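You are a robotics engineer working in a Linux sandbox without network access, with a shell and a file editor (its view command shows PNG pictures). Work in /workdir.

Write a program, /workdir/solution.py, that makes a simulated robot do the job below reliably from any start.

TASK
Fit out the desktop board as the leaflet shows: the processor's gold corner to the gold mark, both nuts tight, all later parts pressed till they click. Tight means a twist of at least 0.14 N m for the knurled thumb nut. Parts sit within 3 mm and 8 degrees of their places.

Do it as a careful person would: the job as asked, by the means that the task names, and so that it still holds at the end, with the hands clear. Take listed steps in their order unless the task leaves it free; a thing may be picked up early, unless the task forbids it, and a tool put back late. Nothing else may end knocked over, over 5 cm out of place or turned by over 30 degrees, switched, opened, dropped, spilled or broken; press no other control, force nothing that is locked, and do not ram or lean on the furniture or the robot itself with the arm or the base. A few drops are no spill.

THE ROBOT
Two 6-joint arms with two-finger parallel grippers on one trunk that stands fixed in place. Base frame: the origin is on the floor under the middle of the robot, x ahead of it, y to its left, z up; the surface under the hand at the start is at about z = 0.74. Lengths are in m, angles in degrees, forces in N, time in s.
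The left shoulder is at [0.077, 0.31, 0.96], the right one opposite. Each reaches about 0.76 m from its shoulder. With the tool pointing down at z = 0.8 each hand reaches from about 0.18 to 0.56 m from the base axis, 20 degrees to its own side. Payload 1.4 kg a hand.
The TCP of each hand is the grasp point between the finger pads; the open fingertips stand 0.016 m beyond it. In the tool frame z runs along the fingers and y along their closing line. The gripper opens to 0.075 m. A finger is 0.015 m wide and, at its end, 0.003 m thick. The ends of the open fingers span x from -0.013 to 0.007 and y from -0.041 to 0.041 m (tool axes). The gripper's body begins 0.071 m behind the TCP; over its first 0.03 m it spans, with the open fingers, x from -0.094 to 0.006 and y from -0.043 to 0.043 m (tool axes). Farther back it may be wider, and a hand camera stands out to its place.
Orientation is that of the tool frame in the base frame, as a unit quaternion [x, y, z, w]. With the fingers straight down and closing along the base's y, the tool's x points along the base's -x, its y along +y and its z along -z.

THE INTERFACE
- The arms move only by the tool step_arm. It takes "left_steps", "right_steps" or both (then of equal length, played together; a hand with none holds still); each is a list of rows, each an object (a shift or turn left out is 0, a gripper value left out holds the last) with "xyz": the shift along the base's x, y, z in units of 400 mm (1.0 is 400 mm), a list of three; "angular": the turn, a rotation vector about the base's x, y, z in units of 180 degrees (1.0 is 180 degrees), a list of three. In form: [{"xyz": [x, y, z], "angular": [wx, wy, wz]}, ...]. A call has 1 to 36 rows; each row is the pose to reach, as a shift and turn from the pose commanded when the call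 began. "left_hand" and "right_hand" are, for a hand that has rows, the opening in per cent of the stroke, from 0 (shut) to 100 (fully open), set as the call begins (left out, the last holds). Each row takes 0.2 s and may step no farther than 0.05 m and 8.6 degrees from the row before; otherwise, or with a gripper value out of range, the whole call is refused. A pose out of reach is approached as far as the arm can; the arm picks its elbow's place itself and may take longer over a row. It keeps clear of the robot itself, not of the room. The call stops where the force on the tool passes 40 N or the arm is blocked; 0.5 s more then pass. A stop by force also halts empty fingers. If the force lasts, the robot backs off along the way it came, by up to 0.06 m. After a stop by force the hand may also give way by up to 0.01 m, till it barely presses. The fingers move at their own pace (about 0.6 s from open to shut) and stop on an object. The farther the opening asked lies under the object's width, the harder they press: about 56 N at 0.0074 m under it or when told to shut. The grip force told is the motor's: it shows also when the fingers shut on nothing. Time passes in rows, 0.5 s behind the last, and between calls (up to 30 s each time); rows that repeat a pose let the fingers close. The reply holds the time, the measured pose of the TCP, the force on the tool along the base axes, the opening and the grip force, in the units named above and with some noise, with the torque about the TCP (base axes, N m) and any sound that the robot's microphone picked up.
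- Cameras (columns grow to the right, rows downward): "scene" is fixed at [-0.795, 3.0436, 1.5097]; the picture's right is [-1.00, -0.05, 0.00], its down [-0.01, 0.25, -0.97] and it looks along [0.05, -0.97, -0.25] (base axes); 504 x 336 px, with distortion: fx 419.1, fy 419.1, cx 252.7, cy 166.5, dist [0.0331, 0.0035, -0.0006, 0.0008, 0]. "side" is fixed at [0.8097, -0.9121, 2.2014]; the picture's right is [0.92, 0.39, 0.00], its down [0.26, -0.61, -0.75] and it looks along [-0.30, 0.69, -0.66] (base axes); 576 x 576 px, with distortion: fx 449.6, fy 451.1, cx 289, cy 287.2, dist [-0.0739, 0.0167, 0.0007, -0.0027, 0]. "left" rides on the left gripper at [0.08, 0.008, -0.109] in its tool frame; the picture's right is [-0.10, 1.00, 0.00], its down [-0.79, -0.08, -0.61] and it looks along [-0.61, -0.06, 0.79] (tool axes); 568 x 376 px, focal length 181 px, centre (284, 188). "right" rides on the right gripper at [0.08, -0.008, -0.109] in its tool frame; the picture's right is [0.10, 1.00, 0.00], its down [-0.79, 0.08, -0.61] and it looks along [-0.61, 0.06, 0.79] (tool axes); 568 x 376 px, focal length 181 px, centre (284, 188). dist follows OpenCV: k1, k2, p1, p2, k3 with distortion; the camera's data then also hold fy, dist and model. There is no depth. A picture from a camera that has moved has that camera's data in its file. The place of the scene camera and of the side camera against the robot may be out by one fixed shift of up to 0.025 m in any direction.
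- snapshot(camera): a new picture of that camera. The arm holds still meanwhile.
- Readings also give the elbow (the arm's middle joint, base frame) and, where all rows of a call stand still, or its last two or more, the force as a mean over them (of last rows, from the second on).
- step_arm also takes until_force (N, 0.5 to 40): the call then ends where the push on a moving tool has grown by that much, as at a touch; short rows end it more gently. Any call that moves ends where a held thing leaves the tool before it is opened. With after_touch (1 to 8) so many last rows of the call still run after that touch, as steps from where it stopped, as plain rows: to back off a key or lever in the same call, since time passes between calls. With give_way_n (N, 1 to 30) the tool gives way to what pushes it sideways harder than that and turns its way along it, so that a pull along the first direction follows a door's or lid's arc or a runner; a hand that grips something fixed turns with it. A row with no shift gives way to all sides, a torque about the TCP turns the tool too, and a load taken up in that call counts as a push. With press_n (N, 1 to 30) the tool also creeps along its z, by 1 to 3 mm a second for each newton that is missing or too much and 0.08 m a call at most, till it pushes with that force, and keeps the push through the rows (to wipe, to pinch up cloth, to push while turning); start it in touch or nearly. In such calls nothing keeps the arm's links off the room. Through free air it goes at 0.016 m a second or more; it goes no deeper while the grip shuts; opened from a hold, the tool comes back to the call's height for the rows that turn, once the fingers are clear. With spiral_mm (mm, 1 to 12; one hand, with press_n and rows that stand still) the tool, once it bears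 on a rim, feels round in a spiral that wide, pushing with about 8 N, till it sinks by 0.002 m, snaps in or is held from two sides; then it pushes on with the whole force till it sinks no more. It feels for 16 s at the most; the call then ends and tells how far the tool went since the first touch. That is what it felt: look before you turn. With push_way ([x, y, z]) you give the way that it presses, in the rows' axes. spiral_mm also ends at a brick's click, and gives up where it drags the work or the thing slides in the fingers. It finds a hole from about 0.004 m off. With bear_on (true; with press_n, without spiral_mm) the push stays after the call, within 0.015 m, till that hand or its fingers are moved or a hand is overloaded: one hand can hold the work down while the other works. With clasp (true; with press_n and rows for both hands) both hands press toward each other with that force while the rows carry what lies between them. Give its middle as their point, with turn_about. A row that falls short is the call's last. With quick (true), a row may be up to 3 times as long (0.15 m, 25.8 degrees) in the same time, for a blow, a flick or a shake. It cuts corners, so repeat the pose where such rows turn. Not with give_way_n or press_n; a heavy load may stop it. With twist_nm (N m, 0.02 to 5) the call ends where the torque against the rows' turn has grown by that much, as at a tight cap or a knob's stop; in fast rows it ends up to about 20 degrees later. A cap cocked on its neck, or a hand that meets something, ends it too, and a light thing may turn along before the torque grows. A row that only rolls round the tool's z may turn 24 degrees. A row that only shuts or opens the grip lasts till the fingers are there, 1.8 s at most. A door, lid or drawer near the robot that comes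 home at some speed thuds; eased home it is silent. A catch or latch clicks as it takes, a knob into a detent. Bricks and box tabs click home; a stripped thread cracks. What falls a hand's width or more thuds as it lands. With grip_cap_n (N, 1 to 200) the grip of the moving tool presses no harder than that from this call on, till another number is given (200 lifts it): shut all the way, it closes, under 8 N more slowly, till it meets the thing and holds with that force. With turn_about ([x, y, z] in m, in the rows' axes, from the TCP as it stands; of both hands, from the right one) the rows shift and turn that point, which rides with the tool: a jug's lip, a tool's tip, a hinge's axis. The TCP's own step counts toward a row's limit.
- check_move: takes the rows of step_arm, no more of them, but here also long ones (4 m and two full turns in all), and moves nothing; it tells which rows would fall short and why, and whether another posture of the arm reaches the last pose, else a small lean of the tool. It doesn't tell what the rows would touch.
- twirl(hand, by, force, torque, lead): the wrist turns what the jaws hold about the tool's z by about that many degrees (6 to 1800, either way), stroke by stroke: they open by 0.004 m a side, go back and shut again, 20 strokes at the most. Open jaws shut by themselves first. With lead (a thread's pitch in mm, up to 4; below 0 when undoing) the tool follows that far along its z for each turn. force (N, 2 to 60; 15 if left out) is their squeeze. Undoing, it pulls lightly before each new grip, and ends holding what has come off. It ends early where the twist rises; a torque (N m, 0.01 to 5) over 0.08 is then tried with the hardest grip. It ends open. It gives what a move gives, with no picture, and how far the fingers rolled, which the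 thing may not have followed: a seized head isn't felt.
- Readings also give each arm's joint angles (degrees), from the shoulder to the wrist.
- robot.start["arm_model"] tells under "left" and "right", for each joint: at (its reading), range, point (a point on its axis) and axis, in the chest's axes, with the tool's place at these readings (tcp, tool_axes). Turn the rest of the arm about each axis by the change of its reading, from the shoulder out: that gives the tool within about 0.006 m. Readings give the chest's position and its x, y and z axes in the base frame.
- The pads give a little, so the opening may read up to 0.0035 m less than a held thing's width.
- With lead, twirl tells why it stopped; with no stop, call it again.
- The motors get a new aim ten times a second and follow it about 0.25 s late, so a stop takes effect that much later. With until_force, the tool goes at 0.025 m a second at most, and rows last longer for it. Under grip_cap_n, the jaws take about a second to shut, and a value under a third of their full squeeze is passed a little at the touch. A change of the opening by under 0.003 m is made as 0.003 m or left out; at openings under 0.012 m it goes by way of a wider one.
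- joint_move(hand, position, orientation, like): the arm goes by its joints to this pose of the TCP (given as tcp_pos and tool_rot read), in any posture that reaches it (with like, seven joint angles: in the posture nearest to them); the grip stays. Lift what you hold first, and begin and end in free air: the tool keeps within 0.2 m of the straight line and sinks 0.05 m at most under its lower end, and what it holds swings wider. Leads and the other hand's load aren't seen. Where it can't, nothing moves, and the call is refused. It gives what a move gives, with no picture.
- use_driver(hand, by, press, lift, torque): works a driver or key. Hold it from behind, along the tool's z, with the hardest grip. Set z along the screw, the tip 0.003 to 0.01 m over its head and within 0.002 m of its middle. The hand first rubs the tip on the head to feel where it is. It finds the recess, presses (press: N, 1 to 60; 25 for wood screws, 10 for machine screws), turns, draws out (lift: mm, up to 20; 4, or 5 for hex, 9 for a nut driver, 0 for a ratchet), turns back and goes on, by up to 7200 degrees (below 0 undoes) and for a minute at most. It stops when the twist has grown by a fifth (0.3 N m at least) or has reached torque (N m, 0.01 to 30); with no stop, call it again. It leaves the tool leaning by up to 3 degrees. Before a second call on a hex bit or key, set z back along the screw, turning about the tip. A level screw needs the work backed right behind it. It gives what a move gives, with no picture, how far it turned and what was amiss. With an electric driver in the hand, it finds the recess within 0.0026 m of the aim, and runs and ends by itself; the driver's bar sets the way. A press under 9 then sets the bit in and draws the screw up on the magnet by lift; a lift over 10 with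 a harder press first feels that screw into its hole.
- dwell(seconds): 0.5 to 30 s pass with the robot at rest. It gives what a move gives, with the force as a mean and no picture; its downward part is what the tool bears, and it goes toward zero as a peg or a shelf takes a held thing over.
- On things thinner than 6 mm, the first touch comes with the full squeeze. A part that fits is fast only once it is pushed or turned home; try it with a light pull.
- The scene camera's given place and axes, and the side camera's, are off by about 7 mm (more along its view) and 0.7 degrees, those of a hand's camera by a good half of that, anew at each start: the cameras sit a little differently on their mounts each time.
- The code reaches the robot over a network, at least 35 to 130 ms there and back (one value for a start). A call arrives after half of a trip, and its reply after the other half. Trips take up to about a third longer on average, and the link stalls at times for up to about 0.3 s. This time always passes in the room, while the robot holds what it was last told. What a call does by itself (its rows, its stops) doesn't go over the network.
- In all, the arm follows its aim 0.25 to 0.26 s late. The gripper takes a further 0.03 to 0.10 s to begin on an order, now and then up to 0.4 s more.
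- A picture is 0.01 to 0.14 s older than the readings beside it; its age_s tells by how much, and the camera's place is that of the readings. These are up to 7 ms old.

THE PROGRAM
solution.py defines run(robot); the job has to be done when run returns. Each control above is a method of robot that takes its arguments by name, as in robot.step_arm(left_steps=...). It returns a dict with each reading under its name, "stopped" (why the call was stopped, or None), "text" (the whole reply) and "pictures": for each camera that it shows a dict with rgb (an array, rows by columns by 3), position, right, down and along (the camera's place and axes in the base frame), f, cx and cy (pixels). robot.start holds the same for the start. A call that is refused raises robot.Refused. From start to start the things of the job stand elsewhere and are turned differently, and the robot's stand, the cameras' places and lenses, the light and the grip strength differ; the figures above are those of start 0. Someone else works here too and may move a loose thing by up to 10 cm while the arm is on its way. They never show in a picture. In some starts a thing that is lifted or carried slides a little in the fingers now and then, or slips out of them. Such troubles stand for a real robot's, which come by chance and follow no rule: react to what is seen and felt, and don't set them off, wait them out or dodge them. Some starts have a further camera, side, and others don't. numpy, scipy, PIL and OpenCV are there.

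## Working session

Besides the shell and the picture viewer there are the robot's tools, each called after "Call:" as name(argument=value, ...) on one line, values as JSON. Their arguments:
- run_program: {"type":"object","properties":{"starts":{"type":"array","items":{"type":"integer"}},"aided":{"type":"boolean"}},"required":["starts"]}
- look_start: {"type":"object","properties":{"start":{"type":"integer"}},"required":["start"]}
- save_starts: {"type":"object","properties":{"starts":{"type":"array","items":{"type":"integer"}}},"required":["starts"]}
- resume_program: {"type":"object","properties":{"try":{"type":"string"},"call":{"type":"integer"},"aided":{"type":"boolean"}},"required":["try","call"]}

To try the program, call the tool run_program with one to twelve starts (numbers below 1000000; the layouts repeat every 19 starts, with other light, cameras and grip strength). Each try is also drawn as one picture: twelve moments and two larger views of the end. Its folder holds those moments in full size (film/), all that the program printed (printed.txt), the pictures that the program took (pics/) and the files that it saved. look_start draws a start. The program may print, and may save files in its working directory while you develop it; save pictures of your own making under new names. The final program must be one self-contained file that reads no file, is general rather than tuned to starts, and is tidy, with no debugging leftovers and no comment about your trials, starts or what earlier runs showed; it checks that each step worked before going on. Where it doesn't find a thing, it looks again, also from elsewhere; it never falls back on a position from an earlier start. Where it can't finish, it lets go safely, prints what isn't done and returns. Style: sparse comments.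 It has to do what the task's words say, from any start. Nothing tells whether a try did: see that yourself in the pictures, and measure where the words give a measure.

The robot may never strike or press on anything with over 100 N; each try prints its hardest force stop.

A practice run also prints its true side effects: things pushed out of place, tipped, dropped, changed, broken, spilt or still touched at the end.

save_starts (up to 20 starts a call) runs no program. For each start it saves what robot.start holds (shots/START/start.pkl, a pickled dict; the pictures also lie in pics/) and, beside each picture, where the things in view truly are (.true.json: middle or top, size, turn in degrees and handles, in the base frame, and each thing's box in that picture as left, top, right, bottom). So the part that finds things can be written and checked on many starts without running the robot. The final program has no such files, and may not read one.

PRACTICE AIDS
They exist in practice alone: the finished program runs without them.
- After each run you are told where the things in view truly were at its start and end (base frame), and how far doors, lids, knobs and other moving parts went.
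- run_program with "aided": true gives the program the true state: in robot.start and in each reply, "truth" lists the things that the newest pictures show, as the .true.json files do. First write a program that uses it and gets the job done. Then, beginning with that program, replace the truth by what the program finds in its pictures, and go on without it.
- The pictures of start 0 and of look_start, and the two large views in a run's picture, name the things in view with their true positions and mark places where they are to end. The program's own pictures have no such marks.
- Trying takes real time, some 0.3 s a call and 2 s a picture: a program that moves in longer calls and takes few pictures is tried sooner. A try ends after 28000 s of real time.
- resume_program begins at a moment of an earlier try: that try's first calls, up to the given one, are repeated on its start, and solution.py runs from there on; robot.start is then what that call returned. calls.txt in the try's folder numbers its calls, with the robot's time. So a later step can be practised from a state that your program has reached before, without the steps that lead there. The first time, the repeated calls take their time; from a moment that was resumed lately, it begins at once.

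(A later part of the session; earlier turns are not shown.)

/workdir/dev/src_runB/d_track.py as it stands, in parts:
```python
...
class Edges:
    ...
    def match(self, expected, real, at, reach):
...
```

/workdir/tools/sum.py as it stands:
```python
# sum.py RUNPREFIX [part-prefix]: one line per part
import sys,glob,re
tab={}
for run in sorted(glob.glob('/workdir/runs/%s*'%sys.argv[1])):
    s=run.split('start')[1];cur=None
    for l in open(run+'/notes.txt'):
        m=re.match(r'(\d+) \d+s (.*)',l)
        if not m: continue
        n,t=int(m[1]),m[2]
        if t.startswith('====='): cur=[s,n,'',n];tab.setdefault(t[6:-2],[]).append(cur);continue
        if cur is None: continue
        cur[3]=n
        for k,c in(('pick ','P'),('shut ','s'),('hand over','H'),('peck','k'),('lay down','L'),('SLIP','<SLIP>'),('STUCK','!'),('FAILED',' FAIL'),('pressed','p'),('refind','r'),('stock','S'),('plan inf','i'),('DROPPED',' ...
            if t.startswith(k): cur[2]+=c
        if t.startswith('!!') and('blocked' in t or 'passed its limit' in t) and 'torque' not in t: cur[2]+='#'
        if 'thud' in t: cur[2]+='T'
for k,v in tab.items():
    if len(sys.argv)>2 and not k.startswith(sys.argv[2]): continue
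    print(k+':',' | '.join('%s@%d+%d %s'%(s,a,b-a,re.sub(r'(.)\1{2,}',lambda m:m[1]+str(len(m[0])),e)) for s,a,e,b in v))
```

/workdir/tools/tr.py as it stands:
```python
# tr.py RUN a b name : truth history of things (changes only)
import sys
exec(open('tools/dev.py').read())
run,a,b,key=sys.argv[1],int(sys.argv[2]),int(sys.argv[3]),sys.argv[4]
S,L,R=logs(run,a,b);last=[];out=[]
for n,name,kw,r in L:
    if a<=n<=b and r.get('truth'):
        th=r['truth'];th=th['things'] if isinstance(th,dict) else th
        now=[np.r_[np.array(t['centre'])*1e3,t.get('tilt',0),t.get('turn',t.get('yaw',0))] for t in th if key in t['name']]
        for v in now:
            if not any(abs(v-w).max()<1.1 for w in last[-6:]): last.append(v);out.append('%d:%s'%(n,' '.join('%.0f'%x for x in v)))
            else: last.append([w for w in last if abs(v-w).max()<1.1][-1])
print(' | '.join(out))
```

```bash
cd /workdir; python3 tools/sum.py 052 | cut -c1-900; cat tools/ev.py
```

```text
processor: 171@45+28 Psk | 172@47+34 Psk | 173@52+25 Psk | 175@47+40 Ps<SLIP>rPsk | 177@49+21 Psk | 178@46+38 Psk | 181@68+33 Psk | 182@47+288 Psk3#kk#k10 FAILL | 184@53+31 Psk | 187@46+29 Psk | 188@71+32 Psk | 189@46+28 Psk
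socket frame: 171@73+29 Psk | 172@81+29 Psk | 173@77+32 Psk | 175@87+30 Psk | 177@70+28 Psk | 178@84+39 Psk | 181@101+27 Psk | 182@335+48 Ps<SLIP>rPsk | 184@84+31 Psk | 187@75+29 Psk | 188@103+38 Psk | 189@74+35 Psk
cooler: 171@102+80 PskLPsk | 172@110+31 Psk | 173@109+63 Ps<SLIP>r3Psk | 175@117+29 Psk | 177@98+29 Psk | 178@123+30 Psk | 181@128+31 Psk | 182@383+35 Psk | 184@115+48 Ps<SLIP>rPsk | 187@104+28 Psk | 188@141+28 Psk | 189@109+48 iDrPsk
thumb nut: 171@182+104 Psk | 171@286+440 iDriDr4S3iDr4S3iDr4S3rrSSiDriD#riDriDriDr3iDriDriDriDriDriDriDriDriD FAIL | 172@141+126 Psk | 172@267+113 PrPsk | 172@380+15  | 173@172+104 Psk | 173@276+103 Psk | 173@379+15  | 175@146+106 Psk | 175@252+105 Psk | 175@357+15  | 177@127+106 Psk | 177@233+113 Psk | 177@346+15  | 178@153+172 Psk | 178@325+132 Psk | 178@457+15  | 181@159+104 Psk | 181@263+273 r4S4rrS3iDriDrPsk | 181@536+15  | 182@418+127 Psk | 182@545+148 Psk | 182@693+27  | 184@163+85 Psk | 184@248+116 Psk | 184@364+15  | 187@132+99 Psk | 187@231+141 Psk | 187@372+15  | 188@169+121 r3Psk | 188@290+107 Psk | 188@397+15  | 189@157+132 Psk | 189@289+103 Psk | 189@392+15 
fan: 171@726+34 Psk | 172@395+39 iDrPs | 173@394+45 iDrPsk | 175@372+39 Psk | 177@361+30 Psk | 178@472+65 PDrPsk | 181@551+31 Psk | 182@720+39 iDrPsk | 184@379+34 Psk | 187@387+24 Psk | 188@412+28 Psk | 189@407+36 Psk
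square heat sink: 171@760+76 PsLPsk##np | 172@434+73 PsLPsk##np | 173@439+55 Psk##np | 175@411+29 Psk# | 177@391+61 PsHsHsk | 178@537+50 Psk# | 181@582+55 PsLPsk | 182@759+35 Psk | 184@413+60 PsLPsk##n | 187@411+29 Psk# | 188@440+46 Psk##n | 189@443+78 PsLPsk##n#p
long heat sink: 171@836+46 PsHsk | 171@882+60 PPsHsk | 172@507+58 Psk#np | 172@565+42 PsHsk## | 173@494+42 PsHsk | 173@536+226 PsHsknkknk5nkk | 175@440+42 PsHsk | 175@482+287 PPsrPsHsk3LPsk13 FAILL | 177@452+46 PsHsk | 177@498+184 Psk#nk#nk#n!LPPs | 178@587+44 PsHsk | 178@631+62 PsHsk | 181@637+286 PsHskknkn#pPPsPsPsPsPsPsPs!rPsHs FAILL | 181@923+44 PsHsk | 182@794+50 Psk# | 182@844+123 gr4SSrSSPsHsk | 184@473+75 Ps<SLIP>rPsHsk#nk | 184@548+131 Ps<SLIP>rPPsHsk5 | 187@440+115 Psk#nk#nk#np | 187@555+65 PsHsk#np | 188@486+79 PP#PsHHsHsk | 188@565+100 iDriDrPsHHsHsk | 189@521+287 PsHsLiDriDriDriDriDriDriDriDriDriDriDrP3sHsk3 FAILL | 189@808+89 PPsHsk##nk#
clock cell: 171@942+43 Ps | 172@607+35 Psk | 173@762+30 Psk | 175@769+38 Psk | 177@682+47 Psk# | 178@693+42 PPsk | 181@967+46 Pssk | 182@967+145 PsPsPsPsPsPsPsPs!r4SSi!ri! FAIL | 184@679+72 PPsHsHs | 187@620+39 Ps | 188@665+195 Psk##n!LPPsk#n#3p#3p#3 | 189@897+280 PsPsPsPsPsPsPsPs!r4SSrPPiPPsPsPsPsPsPsPs FAIL
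stick drive: 171@985+50 Psk#p | 172@642+43 Pskp | 173@792+46 Pskp | 175@807+45 Pskp | 177@729+42 Pskp | 178@735+38 Pskp | 181@1013+40 Pskp | 182@1112+164 iPs!LiPsLiPsLiPsLiPsiPsLiPsLiPsLiPsLiPsL!r3i! FAIL | 184@751+43 Pskp | 187@659+280 Psk#4p#4piPsLiPsLiPsLiPsLiPsiPsiPsiPsLiPsiPsiPsiPsLiPsiP FAIL | 188@860+286 Psk!LiPsLiPsLiPsLiPsLiPsLiPsiPsLiPsL!r4S3rrSSiPsLiPsLiPs FAILL | 189@1177+41 Pskp
drive heat sink: 171@1035+58 Psk##np | 172@685+47 Psk## | 173@838+33 Psk | 175@852+34 Psk | 177@771+41 Psk | 178@773+31 Psk | 181@1053+48 Psk#nk | 182@1276+56 Pskp | 184@794+30 Psk# | 187@939+287 Psk6#k#k4##k5 FAILL | 188@1146+29 Psk | 189@1218+37 Psk#
memory stick: 171@1093+30 Psk | 171@1123+36 Psk# | 172@732+21 Ps | 172@753+29 Psk | 173@871+122 Psk#n#6p##pPsk | 173@993+29 Psk | 175@886+29 Psk | 175@915+36 Ps | 177@812+28 Psk | 177@840+32 Psk | 178@804+34 Psk | 178@838+32 Psk | 181@1101+41 Psk | 181@1142+40 Psk | 182@1332+66 Psk##nk | 182@1398+37 Psk# | 184@824+51 Psk#nk | 184@875+47 Pskk | 187@1226+56 Psk#nk | 187@1282+34 Psk | 188@1175+31 Ps | 188@1206+38 Psk | 189@1255+28 Psk | 189@1283+39 Psk
security module: 171@1159+67 PsHsHsk# | 172@782+189 PsHsHskk##n!LPsPsPsHsHsk | 173@1022+103 PsHsk##nk##n#p | 175@951+62 PsHsHsk | 177@872+43 PsHsk | 178@870+48 PsHsk | 181@1182+97 PsHsk3# | 182@1435+152 PsHsLiDrPsHsHsHsHsk## | 184@922+171 PsHHsLiDrPsHsHsHsHsHHsk | 187@1316+51 PsHsk | 188@1244+59 PsHsk | 189@1322+280 iPsLiPsLiPsLiPsLiPsLiPsLiPsLiPsLiPsLiPsLiPsLiPsL!r4S4rg FAIL
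buzzer: 171@1226+61 PsLPsk# | 172@971+70 PsLPsk | 173@1125+51 PsLPsk | 175@1013+58 PsLPsk | 177@915+51 PsLPsk | 178@918+89 PsLPsk##nk | 181@1279+117 Pskk##nk##n | 182@1587+52 PsLPs | 184@1093+66 Psk##np | 187@1367+233 PsLPsk##nk##nk##nk##n#4p#4pPsk# | 188@1303+100 PskLPsk# | 189@1602+73 PsLPsLPsLPsk
start button: 171@1287+55 PsHsHsk | 172@1041+164 PsHsLDrPsHsHsk##nk##np | 173@1176+73 PPsHsHsHsk | 175@1071+68 PsHsk##n#p | 177@966+49 PsPsHsk | 178@1007+52 PsHsk# | 181@1396+55 rPsHsk# | 182@1639+140 PsPsHs!LPsHsk##nk##np | 184@1159+51 PsHsk | 187@1600+287 iP#iPiPiP#iPsiPiPiP!r4S3rrSPsHsLPsHsHs FAILL | 188@1403+109 iDrPPsHsHskk | 189@1675+287 PsHsk17 FAILL
wireless module: 171@1342+47 PsHsk# | 172@1205+38 PsHs | 173@1249+45 PsHs | 175@1139+38 PsHs | 177@1015+34 PsHs | 178@1059+59 PsHHsHsHs | 181@1451+43 PsHs | 182@1779+60 PsHsHsHs | 184@1210+217 PsHsk3!LPsPsHs | 187@1887+44 PsHs | 188@1512+51 PsHskk | 189@1962+43 PsHs
network card: 171@1389+64 PsHsk#p | 172@1243+54 PsHsk#p | 173@1294+58 PsHsk# | 175@1177+126 PsHsk4 | 177@1049+49 PsHsk# | 178@1118+90 PPsHskk | 181@1494+53 PsHsk | 182@1839+58 PsHsk#p | 184@1427+56 PsHsk#p | 187@1931+55 PsHsk#p | 188@1563+57 PsHskp | 189@2005+56 PsHsk#p
video card: 171@1453+152 PsHs!LPsHsHsk#p | 172@1297+68 PsHsHsk#p | 173@1352+122 PsHs<SLIP>rPsHHsk##p | 175@1303+61 PsHsk#p | 177@1098+196 PsHs<SLIP>riDr3iDr4SSiDriDriDr3iDri!i! FAIL | 178@1208+148 PPsk5p | 181@1547+83 PsHskp | 182@1897+65 PsHsk#p | 184@1483+287 PsHsHsHsk5r4iDr4iPsiPiPsPsHsHsHs FAILL | 187@1986+85 PsHsHsk#p | 188@1620+145 drPPsHsHHsk#p | 189@2061+71 PsHsHsk#p
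# ev.py RUN from to [keys] : compact events
import sys,glob,re
run=glob.glob('/workdir/runs/%s*'%sys.argv[1])[0];a,b=int(sys.argv[2]),int(sys.argv[3]);keys=tuple(sys.argv[4].split(',')) if len(sys.argv)>4 else ('examine','pick','again','shut','hand over','peck','no click','sits','pressed','STUCK','!!','SLIP','lay','in hand')
def c(t):
    t=re.sub(r' +',' ',t).replace('[ ','[').replace(' ]',']').replace('. ',' ').replace('.]',']').replace('mm','').replace('-0 ','0 ').replace('-0]','0]')
    t=re.sub(r'(?<![\d])0\.(\d)',r'.\1',t)
    return t
last=None;ih=[]
for l in open(run+'/notes.txt'):
    m=re.match(r'(\d+) \d+s (.*)',l)
    if not m or not a<=int(m[1])<=b or not m[2].startswith(keys): continue
    t=c(m[2])
    if t==last: continue
    last=t
    if t.startswith('in hand'):
        if ih and not '!' in t: continue
        ih=[1];t='ih'+t[7:]
    elif not t.startswith(('peck','no click')): ih=[]
    if t.startswith('hand over'): t='HO '+t.split()[2]+' w,d,gap '+' '.join(t.split()[-3:])
    if t.startswith('examine'): t='ex '+t[t.index('('):].replace('at[','[')
    if t.startswith('again'): t=re.sub(r' \[[^]]*\]$','',t)
    print(m[1],t[:110])
```

```bash
cd /workdir; python3 tools/ev.py 052_start184 1560 1680 "in hand,peck,no click,sits,STUCK,!!,SLIP,watch,next" | head -50; echo; python3 tools/ev.py 052_start189 1675 1800 "in hand,peck,no click,sits,STUCK,!!,SLIP,watch,next,shut,hand over" | head -50
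```

```text
1562 ih .64/.71/1.0 [.9 -1.2 -.6 1.1 .5 .6]
1562 peck -6.9 [-9.9 -1 -1.7 -.1 1 -.1] 22.8 E(-1 -1 1 t1/1)
1574 peck -6.4 [-9.1 -1.7 -1.4 0 .4 -.1] 22.5 E(-1 -1 1 t0/1)
1587 ih .44/.48/1.0! [13.3 -1 -3.2 3.2 5 .5]
1593 ih .68/.79/1.0! [4.1 -1.5 6.4 1 1.4 -.8]
1593 next [.12] .12 False False
1595 watch at[637 -54 879] z[.52 -.69 -.51] y[.81 .59 .03]
1598 ih .77/.80/1.0 [.8 -.3 -.8 .5 .6 .3]
1614 peck -4.0 [-1.1 2.5 3.5 1.9 .4 .9] 31.9 E(0 -1 -1 t2/2)
1632 peck -7.2 [-3.1 -2.1 -1.6 .8 1.3 1.3] 31.6 E(7 -1 0 t2/1)
1637 sits .22/.21/.9! [4.1 3.5 -3.2 8.8 -13.5 8.7] E(16 -3 1 t16/27)
1640 sits .27/.22/1.0 [-.7 1.2 1.7 .9 2.9 .5] E(21 1 8 t3/27)
1642 sits .24/.40/1.0 [4.5 -.6 .5 -1.4 -7 -1.9] E(21 1 5 t7/27)

1687 shut 21.1 [22] 57
1689 ih .76/.78/1.0 [-.7 -.2 -.2 0 -.3 -.2]
1689 next [inf] 17.04 True False
1691 ih .55/.76/1.0 [-.6 -.2 -.2 -.2 2.2 0]
1691 HO right w,d,gap 23.4 22.0 [2.2]
1695 shut 23.4 [23.4] 57
1699 ih .75/.80/1.0! [-1.8 -.4 4.6 -2.1 -3.1 -.6]
1699 next [1.45] 1.45 False False
1700 watch at[505 -87 872] z[.16 .6 -.79] y[-.72 -.48 -.5]
1703 ih .41/.80/1.0 [1.4 .2 -3.6 .2 -.1 -.2]
1713 peck 4.4 [.9 -1.6 3.6 .2 .4 0] 4.5 E?
1722 peck 4.1 [.9 -1.1 4.3 -1.3 -1.5 .1] 4.8 E?
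1743 peck 4.6 [0 -.8 4.1 0 .3 -.1] 4.5 E?
1751 ih .53/.83/1.0! [3 .7 -5.4 -1.6 2.1 -.5]
1764 peck 4.8 [.5 .3 3.8 -.5 -.4 .6] 4.3 E?
1777 peck 5.4 [-.4 -1.8 4.9 -1 -.4 .5] 5.1 E?
1792 peck 4.9 [.3 1.7 4.9 .6 0 -.2] 5.6 E?
```

```bash
cd /workdir; grep -E "^1(5[4-9]|6[0-3])[0-9] " runs/052_start184/notes.txt | grep -E "in hand|peck|line up|sink|board" | cut -c1-130 | uniq | head -60; python3 tools/shots.py 052_start184 4 3 1560 1562 1612 1614 1630 1632; cat tools/shots.py | head -30
```

```text
1540 3669s line up [-1.  -0.5]mm 1.4mm 0.00
1541 3669s board 0.36 158 [-6.   1.6 -1.7  0.   0.4  0.1] 2
1542 3669s board 0.78 234 [ 1.1  2.1 -2.4  0.1  0.2  0.2] 1
1542 3669s in hand 0.41/0.49/1.0 [ 0.1 -0.6  2.1  1.2  0.4  0.1]
1542 3669s line up [-0.  -0.5]mm 1.2mm 0.00
1543 3675s sink 0.21 0.64 1.62
1545 3678s board 0.47 203 [-1.7  1.  -7.5 -0.2  0.4  0.2] 4
1546 3678s board 0.68 216 [ 1.2  2.1 -2.5  0.1  0.2  0.4] 1
1546 3678s in hand 0.60/0.80/0.9 [ 1.1 -1.2 -1.3  1.   0.4  0.8]
1546 3678s peck -6.2mm [-11.4  -2.6  -1.    0.3   0.6   0.5] 22.2mm E(-2 -1 0 t1/1)
1549 3685s line up [ 0.6 -0.8]mm 3.1mm 0.00
1550 3685s board 0.38 165 [-5.5  1.4 -1.3  0.3  0.3  0.2] 2
1551 3685s board 0.75 227 [ 0.9  2.2 -2.1  0.1  0.2  0.2] 1
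1551 3685s in hand 0.42/0.54/1.0 [ 0.4 -1.   1.4  1.2  0.4  0.1]
1551 3685s line up [ 2.9 -0.3]mm 0.9mm 0.00
1552 3693s line up [-1.2 -0.5]mm 2.8mm 0.00
1553 3696s line up [0.1 0.7]mm 3.4mm 0.00
1554 3696s board 0.38 166 [-6.   1.5 -1.2  0.   0.5  0.3] 2
1555 3696s board 0.73 225 [ 0.3  1.9 -2.   0.1  0.2  0.2] 1
1555 3696s in hand 0.42/0.51/1.0 [ 0.2 -0.6  1.9  1.1  0.5  0. ]
1555 3696s line up [1.1 0.8]mm 3.0mm 0.00
1556 3703s line up [1.  0.2]mm 2.1mm 0.00
1557 3703s board 0.35 154 [-6.4  0.9 -1.1 -0.1  0.5  0.3] 2
1558 3703s board 0.68 208 [ 0.2  1.8 -1.8  0.1  0.2  0.1] 1
1558 3703s in hand 0.48/0.52/1.0 [ 0.8 -1.   1.4  1.7  0.8  0.3]
1558 3703s line up [0.6 0.5]mm 2.0mm 0.00
1559 3706s sink 0.29 0.82 1.62
1561 3708s board 0.47 204 [-2.3  0.2 -7.6 -0.4  0.4  0.4] 4
1562 3708s board 0.72 219 [ 0.4  1.6 -2.3  0.2  0.2  0.1] 1
1562 3708s in hand 0.64/0.71/1.0 [ 0.9 -1.2 -0.6  1.1  0.5  0.6]
1562 3708s peck -6.9mm [-9.9 -1.  -1.7 -0.1  1.  -0.1] 22.8mm E(-1 -1 1 t1/1)
1565 3717s line up [0.6 0.5]mm 3.2mm 0.00
1566 3717s board 0.38 167 [-5.9  1.6 -1.7  0.1  0.3  0.3] 2
1567 3717s board 0.75 229 [ 0.3  2.  -1.9  0.1  0.1  0.1] 1
1567 3717s in hand 0.44/0.51/1.0 [ 0.1 -0.4  2.3  1.   0.7 -0.1]
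1567 3717s line up [2.9 0.8]mm 1.7mm 0.00
1568 3724s line up [ 0.2 -0.1]mm 3.7mm 0.00
1569 3724s board 0.33 145 [-6.5  0.7 -1.6  0.4 -0.1  0.7] 2
1570 3724s board 0.75 238 [ 0.2  1.4 -2.1  0.1  0.1  0.1] 1
1570 3724s in hand 0.42/0.49/1.0 [ 0.6 -1.   1.3  1.1  0.4 -0. ]
1570 3724s line up [-0.4 -0.6]mm 3.6mm 0.00
1571 3731s sink 0.43 0.89 1.62
1573 3733s board 0.43 188 [-1.7  0.5 -7.6 -0.3  0.4  0.3] 4
1574 3733s board 0.75 248 [ 0.2  1.5 -2.2  0.1  0.1  0.2] 1
1574 3733s in hand 0.68/0.75/1.0 [ 0.1 -0.9  0.1  1.  -0.   0.6]
1574 3733s peck -6.4mm [-9.1 -1.7 -1.4  0.   0.4 -0.1] 22.5mm E(-1 -1 1 t0/1)
1577 3742s line up [1.2 0.2]mm 4.2mm 0.00
1578 3745s line up [-2.  -0.5]mm 0.7mm 0.00
1579 3748s line up [1.  0.2]mm 4.4mm 0.00
1580 3748s board 0.40 176 [-5.7  0.8 -1.1  0.1  0.4  0.2] 2
1581 3748s board 0.70 214 [ 0.   0.9 -1.9  0.2  0.1  0.2] 1
1581 3748s in hand 0.24/0.31/1.0 [ 3.3 -2.2 -1.7  3.2  2.8  1. ]
1581 3748s line up [-3.  -0.6]mm 4.2mm 0.4mm
1582 3754s line up [1.4 0.2]mm 6.3mm 0.00
1583 3754s board 0.40 173 [-5.6  1.3 -1.4 -0.   0.4  0.2] 2
1584 3754s board 0.56 207 [-0.1  0.9 -2.1  0.1  0.1  0.2] 2
1584 3754s in hand 0.18/0.30/1.0 [ 1.3 -1.   0.4  2.   2.7  0.1]
1584 3754s line up [4.2 1.2]mm 6.1mm 0.5mm
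1585 3761s line up [ 0.1 -0.7]mm 4.2mm 0.00
1586 3761s board 0.34 147 [-5.8  1.2 -1.  -0.1  0.4  0.3] 2
# usage: shots.py RUN cols zoom call[r|f]...   draws noted views with their fitted models
import sys
exec(open('/workdir/tools/base.py').read());exec(open('/workdir/src/z_dev.py').read())
run=glob.glob('runs/%s*'%sys.argv[1])[0];SH,LG,RU=logs(os.path.basename(run));K={k.name:k for s in leaflet() for k in s}
cols,k=int(sys.argv[2]),float(sys.argv[3]);ims=[];lab=[]
for a in sys.argv[4:]:
    raw=a.endswith('r');full=a.endswith('f');n=int(a.rstrip('rf'))
    for c,name,v,show in SH:
        if c==n:
            th=[(K[m[0]].model if m else BOARD,T) for m,T in show]
            if full or not th: fr=(0,0,568,376);z=1
            else:
                px=project(v['camera'],apply(th[0][1],th[0][0].middle));h=int(210/k);u,w=int(np.clip(px[0],h,568-h)),int(np.clip(px[1],h,376-h));fr=(u-h,w-h,u+h,w+h);z=int(k)
            ims.append(outline(v['pixels'] if v['pixels'].ndim==3 else cv2.imdecode(v['pixels'],1),[] if raw else th[:1],v['camera'],fr,z));lab.append('%d %s'%(c,name))
sheet(ims,cols,'v/a.png',1,lab)
```

View /workdir/v/a.png

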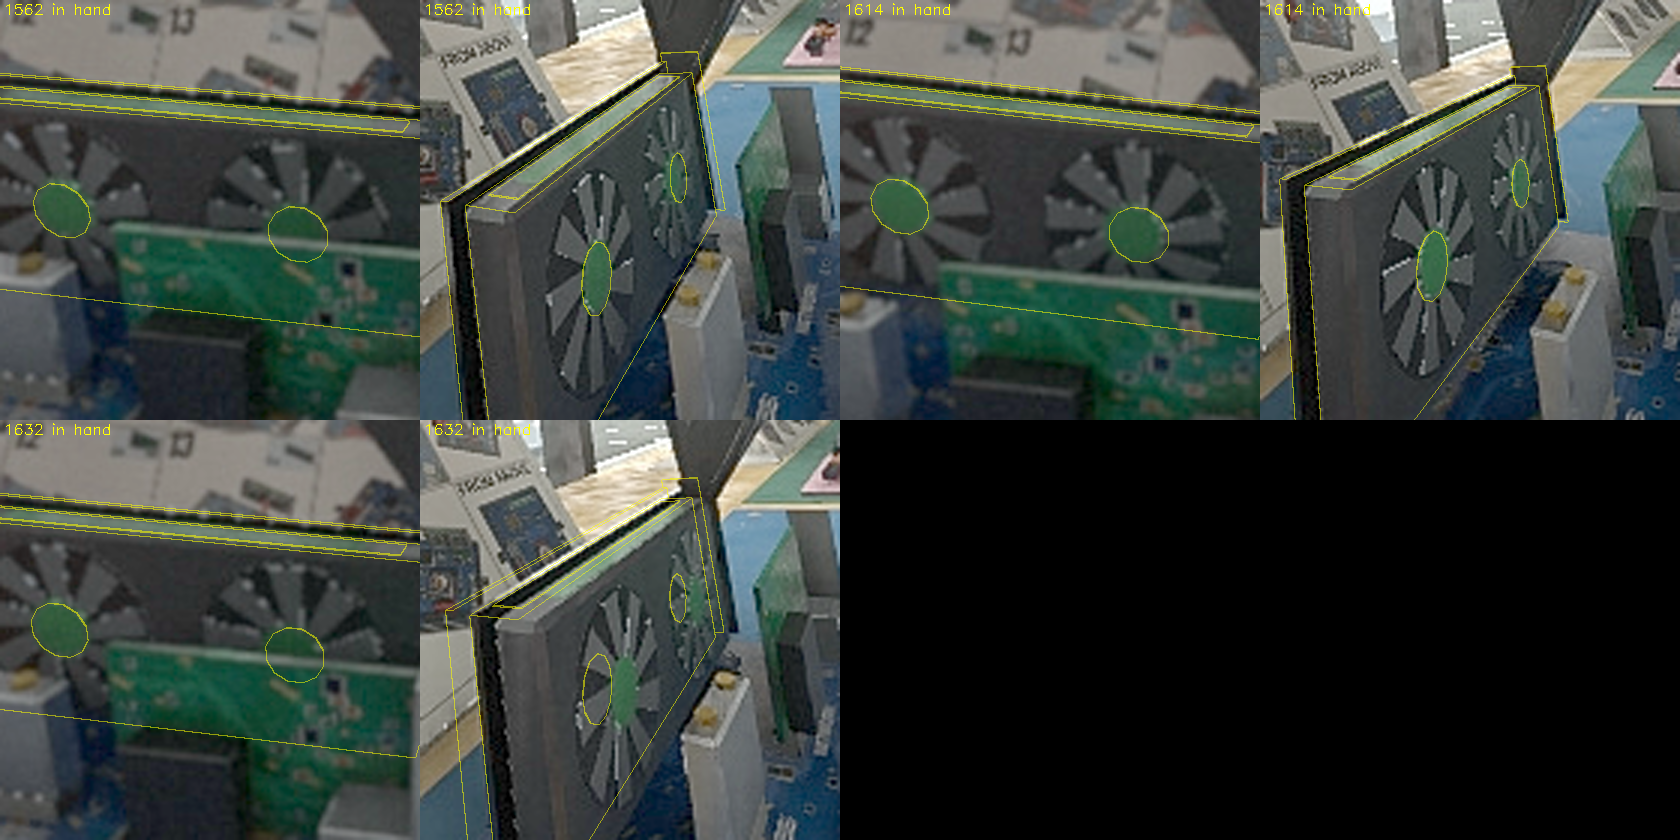

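```bash
cd /workdir; cat > t180.py <<'E'
import glob,re,numpy as np,collections
rows=[]
for run in sorted(glob.glob('runs/05[012]_*')+glob.glob('runs/049_*')):
    L=[re.match(r'(\d+) \d+s (.*)',l) for l in open(run+'/notes.txt')];L=[(int(m[1]),m[2]) for m in L if m]
    part=None;boards=[];ih=None;pre=None;k=0
    for n,t in L:
        if t.startswith('====='): part=t[6:];k=0
        if t.startswith('board'): boards.append((n,float(t.split()[1]),int(t.split()[2])))
        if t.startswith('in hand'):
            ih=[float(x) for x in t.split()[2].rstrip('!').split('/')];
            bs=[b for b in boards if b[0]>=n-1][-2:];state=(ih,bs)
        if t.startswith('sink'): pre=state
        if t.startswith('peck'):
            v=[float(x) for x in re.findall(r'-?\d+\.?\d*',t.split('E')[0])]
            rows.append((run[-3:],n,part,k,pre,v));k+=1
depth={'processor':2.7,'socket':5.7,'cooler':17.5,'thumb':14.5,'fan':3.5,'square':2.5,'long':2.5,'clock':7.5,'stick':7,'drive':3.5,'memory':4.5}
tab=collections.defaultdict(list)
for r,n,part,k,(ih,bs),v in rows:
    d=depth.get(part.split()[0],5);ok=(v[0]+2*v[3])/3<max(d/2+.5,3.6) and np.hypot(v[1],v[2])<4
    own=bs[0][1] if len(bs)==2 else bs[-1][1] if bs else -1
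    if k==0: tab[('own',round(own*10)/10,len(bs))].append(ok);tab[('ih',round((ih[0]+ih[1]/2)*5)/5,len(bs))].append(ok)
    if own<.5: print(r,n,part,k,ih,[b[1:] for b in bs],ok)
for k in sorted(tab): print(k,len(tab[k]),'%.2f'%np.mean(tab[k]))
E
python3 t180.py | tail -75; grep -E "^(7[0-9]|8[0-9]|9[0-9]) " runs/052_start182/notes.txt | grep -E "in hand|peck|watch|sink|board" | cut -c1-130 | uniq | head -30
```

```text
74 208s board 0.84 366 [-0.7  1.7  0.6  0.  -0.   0.1] 1
75 208s board 0.83 360 [-0.8 -0.4  0.5  0.1 -0.2 -0.1] 1
75 208s in hand 0.82/0.74/0.9 [-0.6  0.2 -0.6 -0.8  3.1 -0.5]
77 212s board 0.83 362 [-0.2  1.9  1.7 -0.  -0.2  0.1] 1
78 212s board 0.84 365 [-0.7 -0.3  0.6  0.1 -0.2 -0.1] 1
78 212s in hand 0.92/0.83/0.9 [-1.   0.5 -0.5  0.3 -0.6  0.1]
80 216s board 0.84 366 [-0.4  1.9  0.8 -0.  -0.1  0.2] 1
81 216s board 0.81 352 [-0.7 -0.3  0.4  0.1 -0.2 -0.1] 1
81 216s in hand 0.89/0.75/0.9 [-0.6  0.4 -0.7 -0.6  2.5 -0.7]
83 220s board 0.83 360 [ 0.   1.8  1.6  0.  -0.2  0.1] 1
84 220s board 0.79 346 [-0.8 -0.2  0.5  0.  -0.2 -0.1] 1
84 220s in hand 0.90/0.76/0.9 [-0.6  0.4 -0.2  1.7  1.1 -0.3]
85 223s sink 0.18 0.48 1.67
87 225s board 0.86 373 [-0.6 -0.8 -2.7 -0.6 -0.   0. ] 3
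88 225s board 0.81 352 [-0.7 -0.3  0.2  0.1 -0.2 -0.1] 1
88 225s in hand 0.90/0.76/0.9 [-0.7  0.4 -0.1  1.4 -0.6 -0.4]
88 225s peck 1.3mm [ 0.8 -0.6  2.6 -3.5  2.1  0.9] 4.2mm E(0 3 0 t4/3)
94 239s board 0.84 367 [-0.7  1.8  0.2 -0.1 -0.   0.1] 1
95 239s board 0.83 362 [-0.6 -0.   0.3  0.1 -0.2 -0.1] 1
95 239s in hand 0.89/0.85/0.8 [-1.   0.2 -0.2 -0.7  0.8 -0.4]Traceback (most recent call last):
  File "/workdir/t180.py", line 8, in <module>
    if t.startswith('board'): boards.append((n,float(t.split()[1]),int(t.split()[2])))
                                                                   ~~~^^^^^^^^^^^^^^
ValueError: invalid literal for int() with base 10: '0.00'
```

```bash
cd /workdir; sed -i 's/int(t.split()\[2\])))$/float(t.split()[2])))/' t180.py; python3 t180.py | tail -75 | cut -c1-110; grep -n "def processor" -A8 src/c_models.py;  python3 tools/shots.py 052_start182 4 5 84 88 84r 88r
```

```text
77:def processor():
78-    return [box(40, 40, (0, 3), (55, 80, 62)), box(36.8, 36.8, (3, 7), (175, 176, 177)),
79-            prism([(-17, 17), (-5, 17), (-17, 5)], 2, (3, 7.03), GOLD, False)]
80-
81-
82-def socket_frame():
83-    return [box((s * 23.5, s * 37), 58, (0, 8), RED) for s in (1, -1)] + [
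84-        box(47, (s * 23.5, s * 29), (0, 8), RED) for s in (1, -1)]
85-Traceback (most recent call last):
  File "/workdir/t180.py", line 4, in <module>
    L=[re.match(r'(\d+) \d+s (.*)',l) for l in open(run+'/notes.txt')];L=[(int(m[1]),m[2]) for m in L if m]
                                               ~~~~^^^^^^^^^^^^^^^^^^
FileNotFoundError: [Errno 2] No such file or directory: 'runs/050_start152/notes.txt'
```

View /workdir/v/a.png

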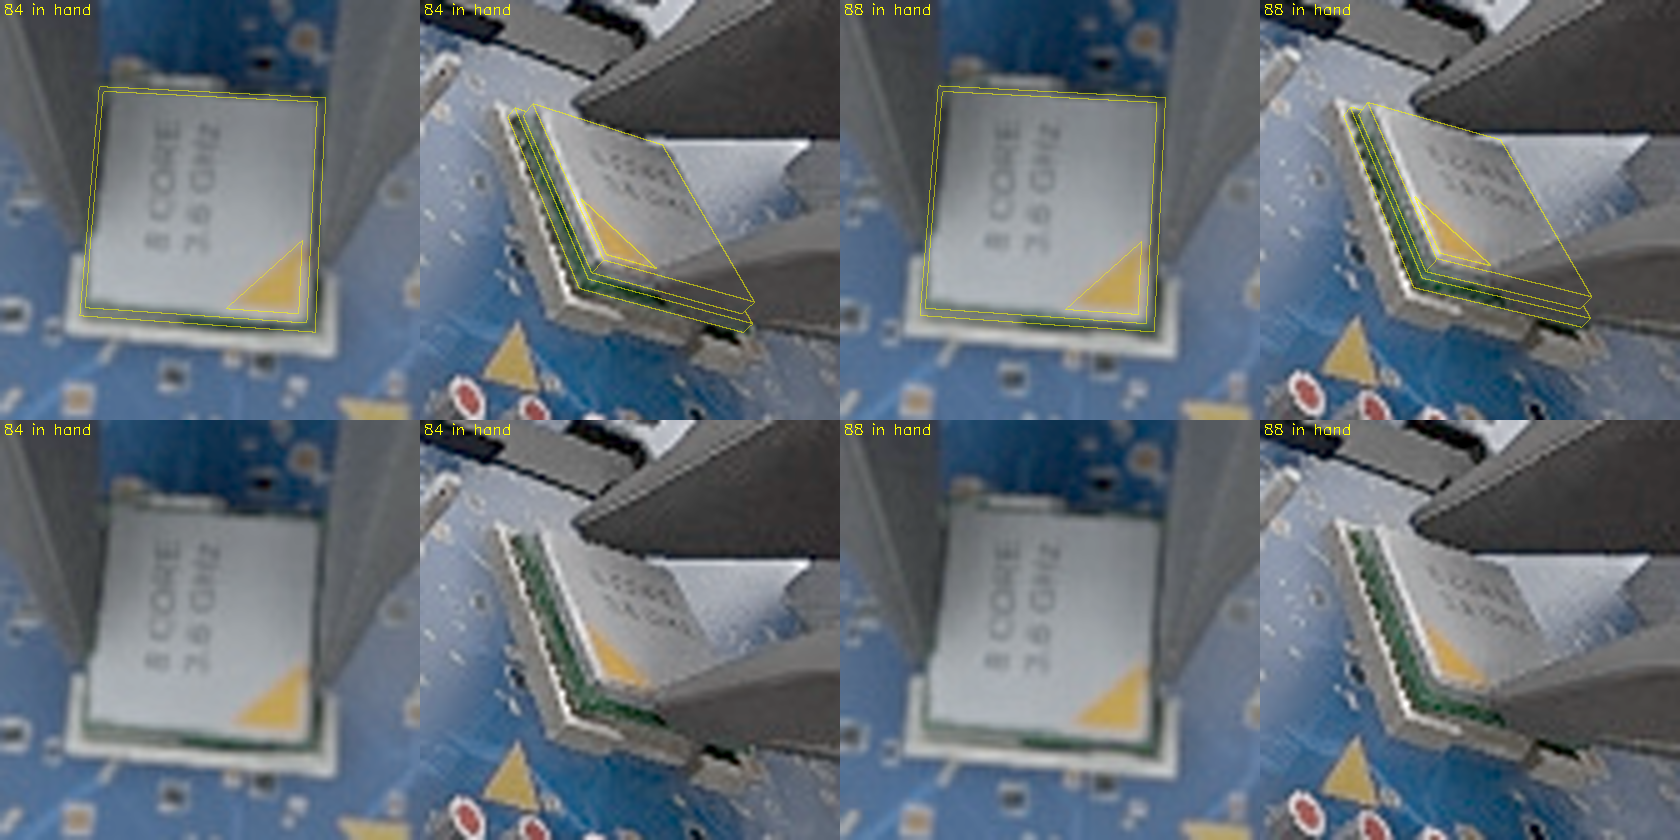

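```bash
cd /workdir; sed -i "s/^    L=\[re.match/    if not __import__('os').path.exists(run+'\/notes.txt'): continue\n    L=[re.match/" t180.py; python3 t180.py | tail -70 | cut -c1-110; python3 tools/ev.py 052_start182 47 720 "peck,sits" | head -24
```

```text
138 908 security module 0 4 [0.59, 0.76, 0.9] [(0.46, 201.0), (0.75, 324.0)] True
138 1210 video card 0 0 [0.69, 0.78, 1.0] [(0.45, 197.0), (0.5, 218.0)] True
142 952 buzzer 0 1 [0.49, 0.75, 1.0] [(0.46, 200.0), (0.63, 274.0)] True
147 1184 video card 0 0 [0.78, 0.81, 1.0] [(0.47, 202.0), (0.57, 247.0)] False
147 1202 video card 0 1 [0.52, 0.57, 1.0] [(0.31, 133.0), (0.6, 262.0)] True
149 1222 start button 0 0 [0.8, 0.86, 0.9] [(0.49, 211.0), (0.66, 286.0)] False
163 328 buzzer 0 0 [0.83, 0.93, 1.0] [(0.45, 198.0), (0.79, 343.0)] True
172 1347 video card 0 0 [0.64, 0.78, 0.9] [(0.47, 203.0), (0.59, 255.0)] True
178 1264 video card 0 0 [0.54, 0.58, 0.8] [(0.35, 153.0), (0.59, 258.0)] True
178 1287 video card 0 1 [0.63, 0.6, 0.9] [(0.36, 158.0), (0.57, 249.0)] False
178 1309 video card 0 2 [0.57, 0.58, 0.9] [(0.43, 186.0), (0.6, 260.0)] False
178 1341 video card 0 4 [0.52, 0.71, 0.9] [(0.47, 206.0), (0.56, 242.0)] True
184 1546 video card 0 0 [0.41, 0.49, 1.0] [(0.36, 158.0), (0.78, 234.0)] False
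184 1562 video card 0 1 [0.48, 0.52, 1.0] [(0.35, 154.0), (0.68, 208.0)] False
184 1574 video card 0 2 [0.42, 0.49, 1.0] [(0.33, 145.0), (0.75, 238.0)] False
184 1614 video card 0 3 [0.74, 0.77, 1.0] [(0.48, 208.0), (0.58, 190.0)] True
184 1632 video card 0 4 [0.51, 0.52, 1.0] [(0.38, 166.0), (0.72, 207.0)] True
188 1506 start button 0 1 [0.52, 0.73, 0.7] [(0.38, 167.0), (0.72, 314.0)] True
189 2113 video card 0 0 [0.68, 0.78, 0.9] [(0.45, 195.0), (0.6, 261.0)] True
('ih', 0.4, 2) 1 0.00
('ih', 0.6, 2) 17 0.76
('ih', 0.8, 1) 1 0.00
('ih', 0.8, 2) 82 0.82
('ih', 1.0, 2) 146 0.94
('ih', 1.2, 1) 5 1.00
('ih', 1.2, 2) 158 0.93
('ih', 1.4, 2) 74 0.96
('ih', 1.6, 2) 5 1.00
('own', 0.4, 2) 5 0.80
('own', 0.5, 2) 19 0.79
('own', 0.6, 2) 72 0.85
('own', 0.7, 1) 4 0.75
('own', 0.7, 2) 163 0.93
('own', 0.8, 1) 2 1.00
('own', 0.8, 2) 219 0.93
('own', 0.9, 2) 5 1.00
69 peck 1.8 [1.1 0 3.1 -3.2 1.8 0] 4.7 E(0 2 1 t4/3)
88 peck 1.3 [.8 -.6 2.6 -3.5 2.1 .9] 4.2 E(0 3 0 t4/3)
105 peck 2.9 [2 .7 4 -4.2 1.1 -.2] 6.0 E(0 2 1 t4/4)
129 peck 8.0 [5.1 .2 7.6 -.5 -.6 -.2] 9.7 E(0 2 1 t1/2)
139 peck 4.1 [3.7 -2.5 4.2 -2 -.9 -.3] 6.3 E(-1 3 1 t2/4)
161 peck 7.7 [4.5 1.2 8 -1.4 -.9 -.9] 9.8 E(-1 2 2 t2/2)
177 peck 4.5 [2.4 -.7 4.2 -1.9 .5 1] 6.5 E(0 3 1 t2/3)
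188 peck 5.6 [5.5 -.9 5.3 -1.7 -1.7 -1.3] 7.2 E(0 2 1 t2/4)
209 peck 5.8 [4.1 .9 6.7 -1.1 -.5 -.9] 8.8 E(0 2 1 t1/3)
228 peck 4.2 [1.9 -2.8 5 -1.8 -1.1 -.7] 7.0 E(-1 2 0 t2/3)
243 peck 3.0 [4.9 -.3 4.1 -2.2 -.3 0] 6.4 E(-1 3 1 t2/4)
252 peck 5.7 [2.4 .5 6 -2.1 -.7 -.7] 8.1 E(0 3 1 t2/3)
268 peck 5.9 [4 -2.5 6.1 -1.3 -.3 -.1] 8.4 E(-1 3 1 t1/2)
294 peck 6.9 [2.8 3.5 6.7 -2.8 .1 -.3] 9.1 E(-1 3 0 t3/3)
317 peck 5.2 [2.7 -5.3 5.8 -1.2 -1.2 -1] 6.0 E(-1 2 1 t2/2)
378 peck .8 [-.3 -.4 .8 .2 -.2 0] -.2 E(-1 2 1 t0/0)
383 sits 1.02/.91/.9 [-.3 -.2 -.2 0 0 -.1] E(-1 2 1 t0/0)
413 peck -.7 [.1 .3 -.8 .2 .6 0] 20.8 E(0 1 1 t1/1)
418 sits .78/.77/1.0 [0 .6 -1.1 .3 -.4 .2] E(-1 2 1 t0/0)
439 peck 2.7 [1.5 -1 3.9 .5 .9 .3] 5.0 E(1 1 0 t1/0)
444 sits .86/.92/1.0 [.2 -.2 -.1 .3 .4 -.7] E(0 2 1 t1/0)
568 peck 4.6 [-.2 -.6 5 -1.2 .3 .1] 6.0 E(-1 2 1 t1/0)
573 sits .81/.87/1.0 [.1 -.2 .3 -.5 -.3 .6] E(0 2 1 t1/0)
```

```bash
cd /workdir; python3 tools/shots.py 052_start182 2 1 129f 161f; python3 tools/ev.py 052_start182 47 165 "pick,watch,next,!!,line up,sink,peck" | head -40; python3 tools/tr.py 052_start182 125 129 2>/dev/null | tail -12 | cut -c1-200
```

```text
49 pick processor right at[445 -263 772] z[.04 .5 -.87] y[1 -.09 0] 40.0 56.0 8.0
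56 next [.78] .78 False False
57 watch at[553 95 822] z[.42 -.4 -.82] y[-.07 .88 -.46]
61 line up [-.3 -1.5] 1.8 .00
62 line up [-2.8 -.8] 3.2 .00
63 line up [.3 1] 2.9 .00
65 line up [.4 .1] 2.0 .2
66 sink .32 .14 1.67
69 peck 1.8 [1.1 0 3.1 -3.2 1.8 0] 4.7 E(0 2 1 t4/3)
72 line up [1.1 .6] 7.7 .00
73 line up [-.3 .2] 7.2 .00
75 line up [-.2 .1] 8.4 .5
76 line up [-.8 .8] 1.4 .00
78 line up [-.6 .5] .1 .4
79 line up [-.1 -.5] 7.1 .00
81 line up [-.4 -.4] 8.3 .4
82 line up [.4 -.9] 1.8 .00
84 line up [.3 -.4] .7 .1
85 sink .18 .48 1.67
88 peck 1.3 [.8 -.6 2.6 -3.5 2.1 .9] 4.2 E(0 3 0 t4/3)
91 line up [2.4 -.4] 8.0 .00
92 line up [.3 -1.3] 7.4 .00
93 line up [.8 -.8] 7.4 .00
95 line up [.8 -1.3] 8.5 .2
96 line up [-2 .2] 4.3 .00
97 line up [-2.4 1] 4.2 .00
98 line up [1.8 -1] 4.5 .00
99 line up [-.7 .7] 5.2 .00
101 line up [-.8 .7] 4.3 .00
102 sink .57 .51 1.66
105 peck 2.9 [2 .7 4 -4.2 1.1 -.2] 6.0 E(0 2 1 t4/4)
108 line up [2.5 -3.4] 8.9 .00
109 line up [1 -.8] 10.1 .00
110 line up [.4 -3] 7.7 .00
111 !! stopped in row 10 (right hand): the force on the tool passed its limit at 40 N (the readings are from after
113 line up [-.3 -1.8] 10.3 .00
114 line up [.9 -1.9] 8.2 .00
115 line up [.3 -1.7] 8.0 .00
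116 line up [-.6 -.1] 8.4 .00
118 line up [-.2 -2.2] 10.7 .4
```

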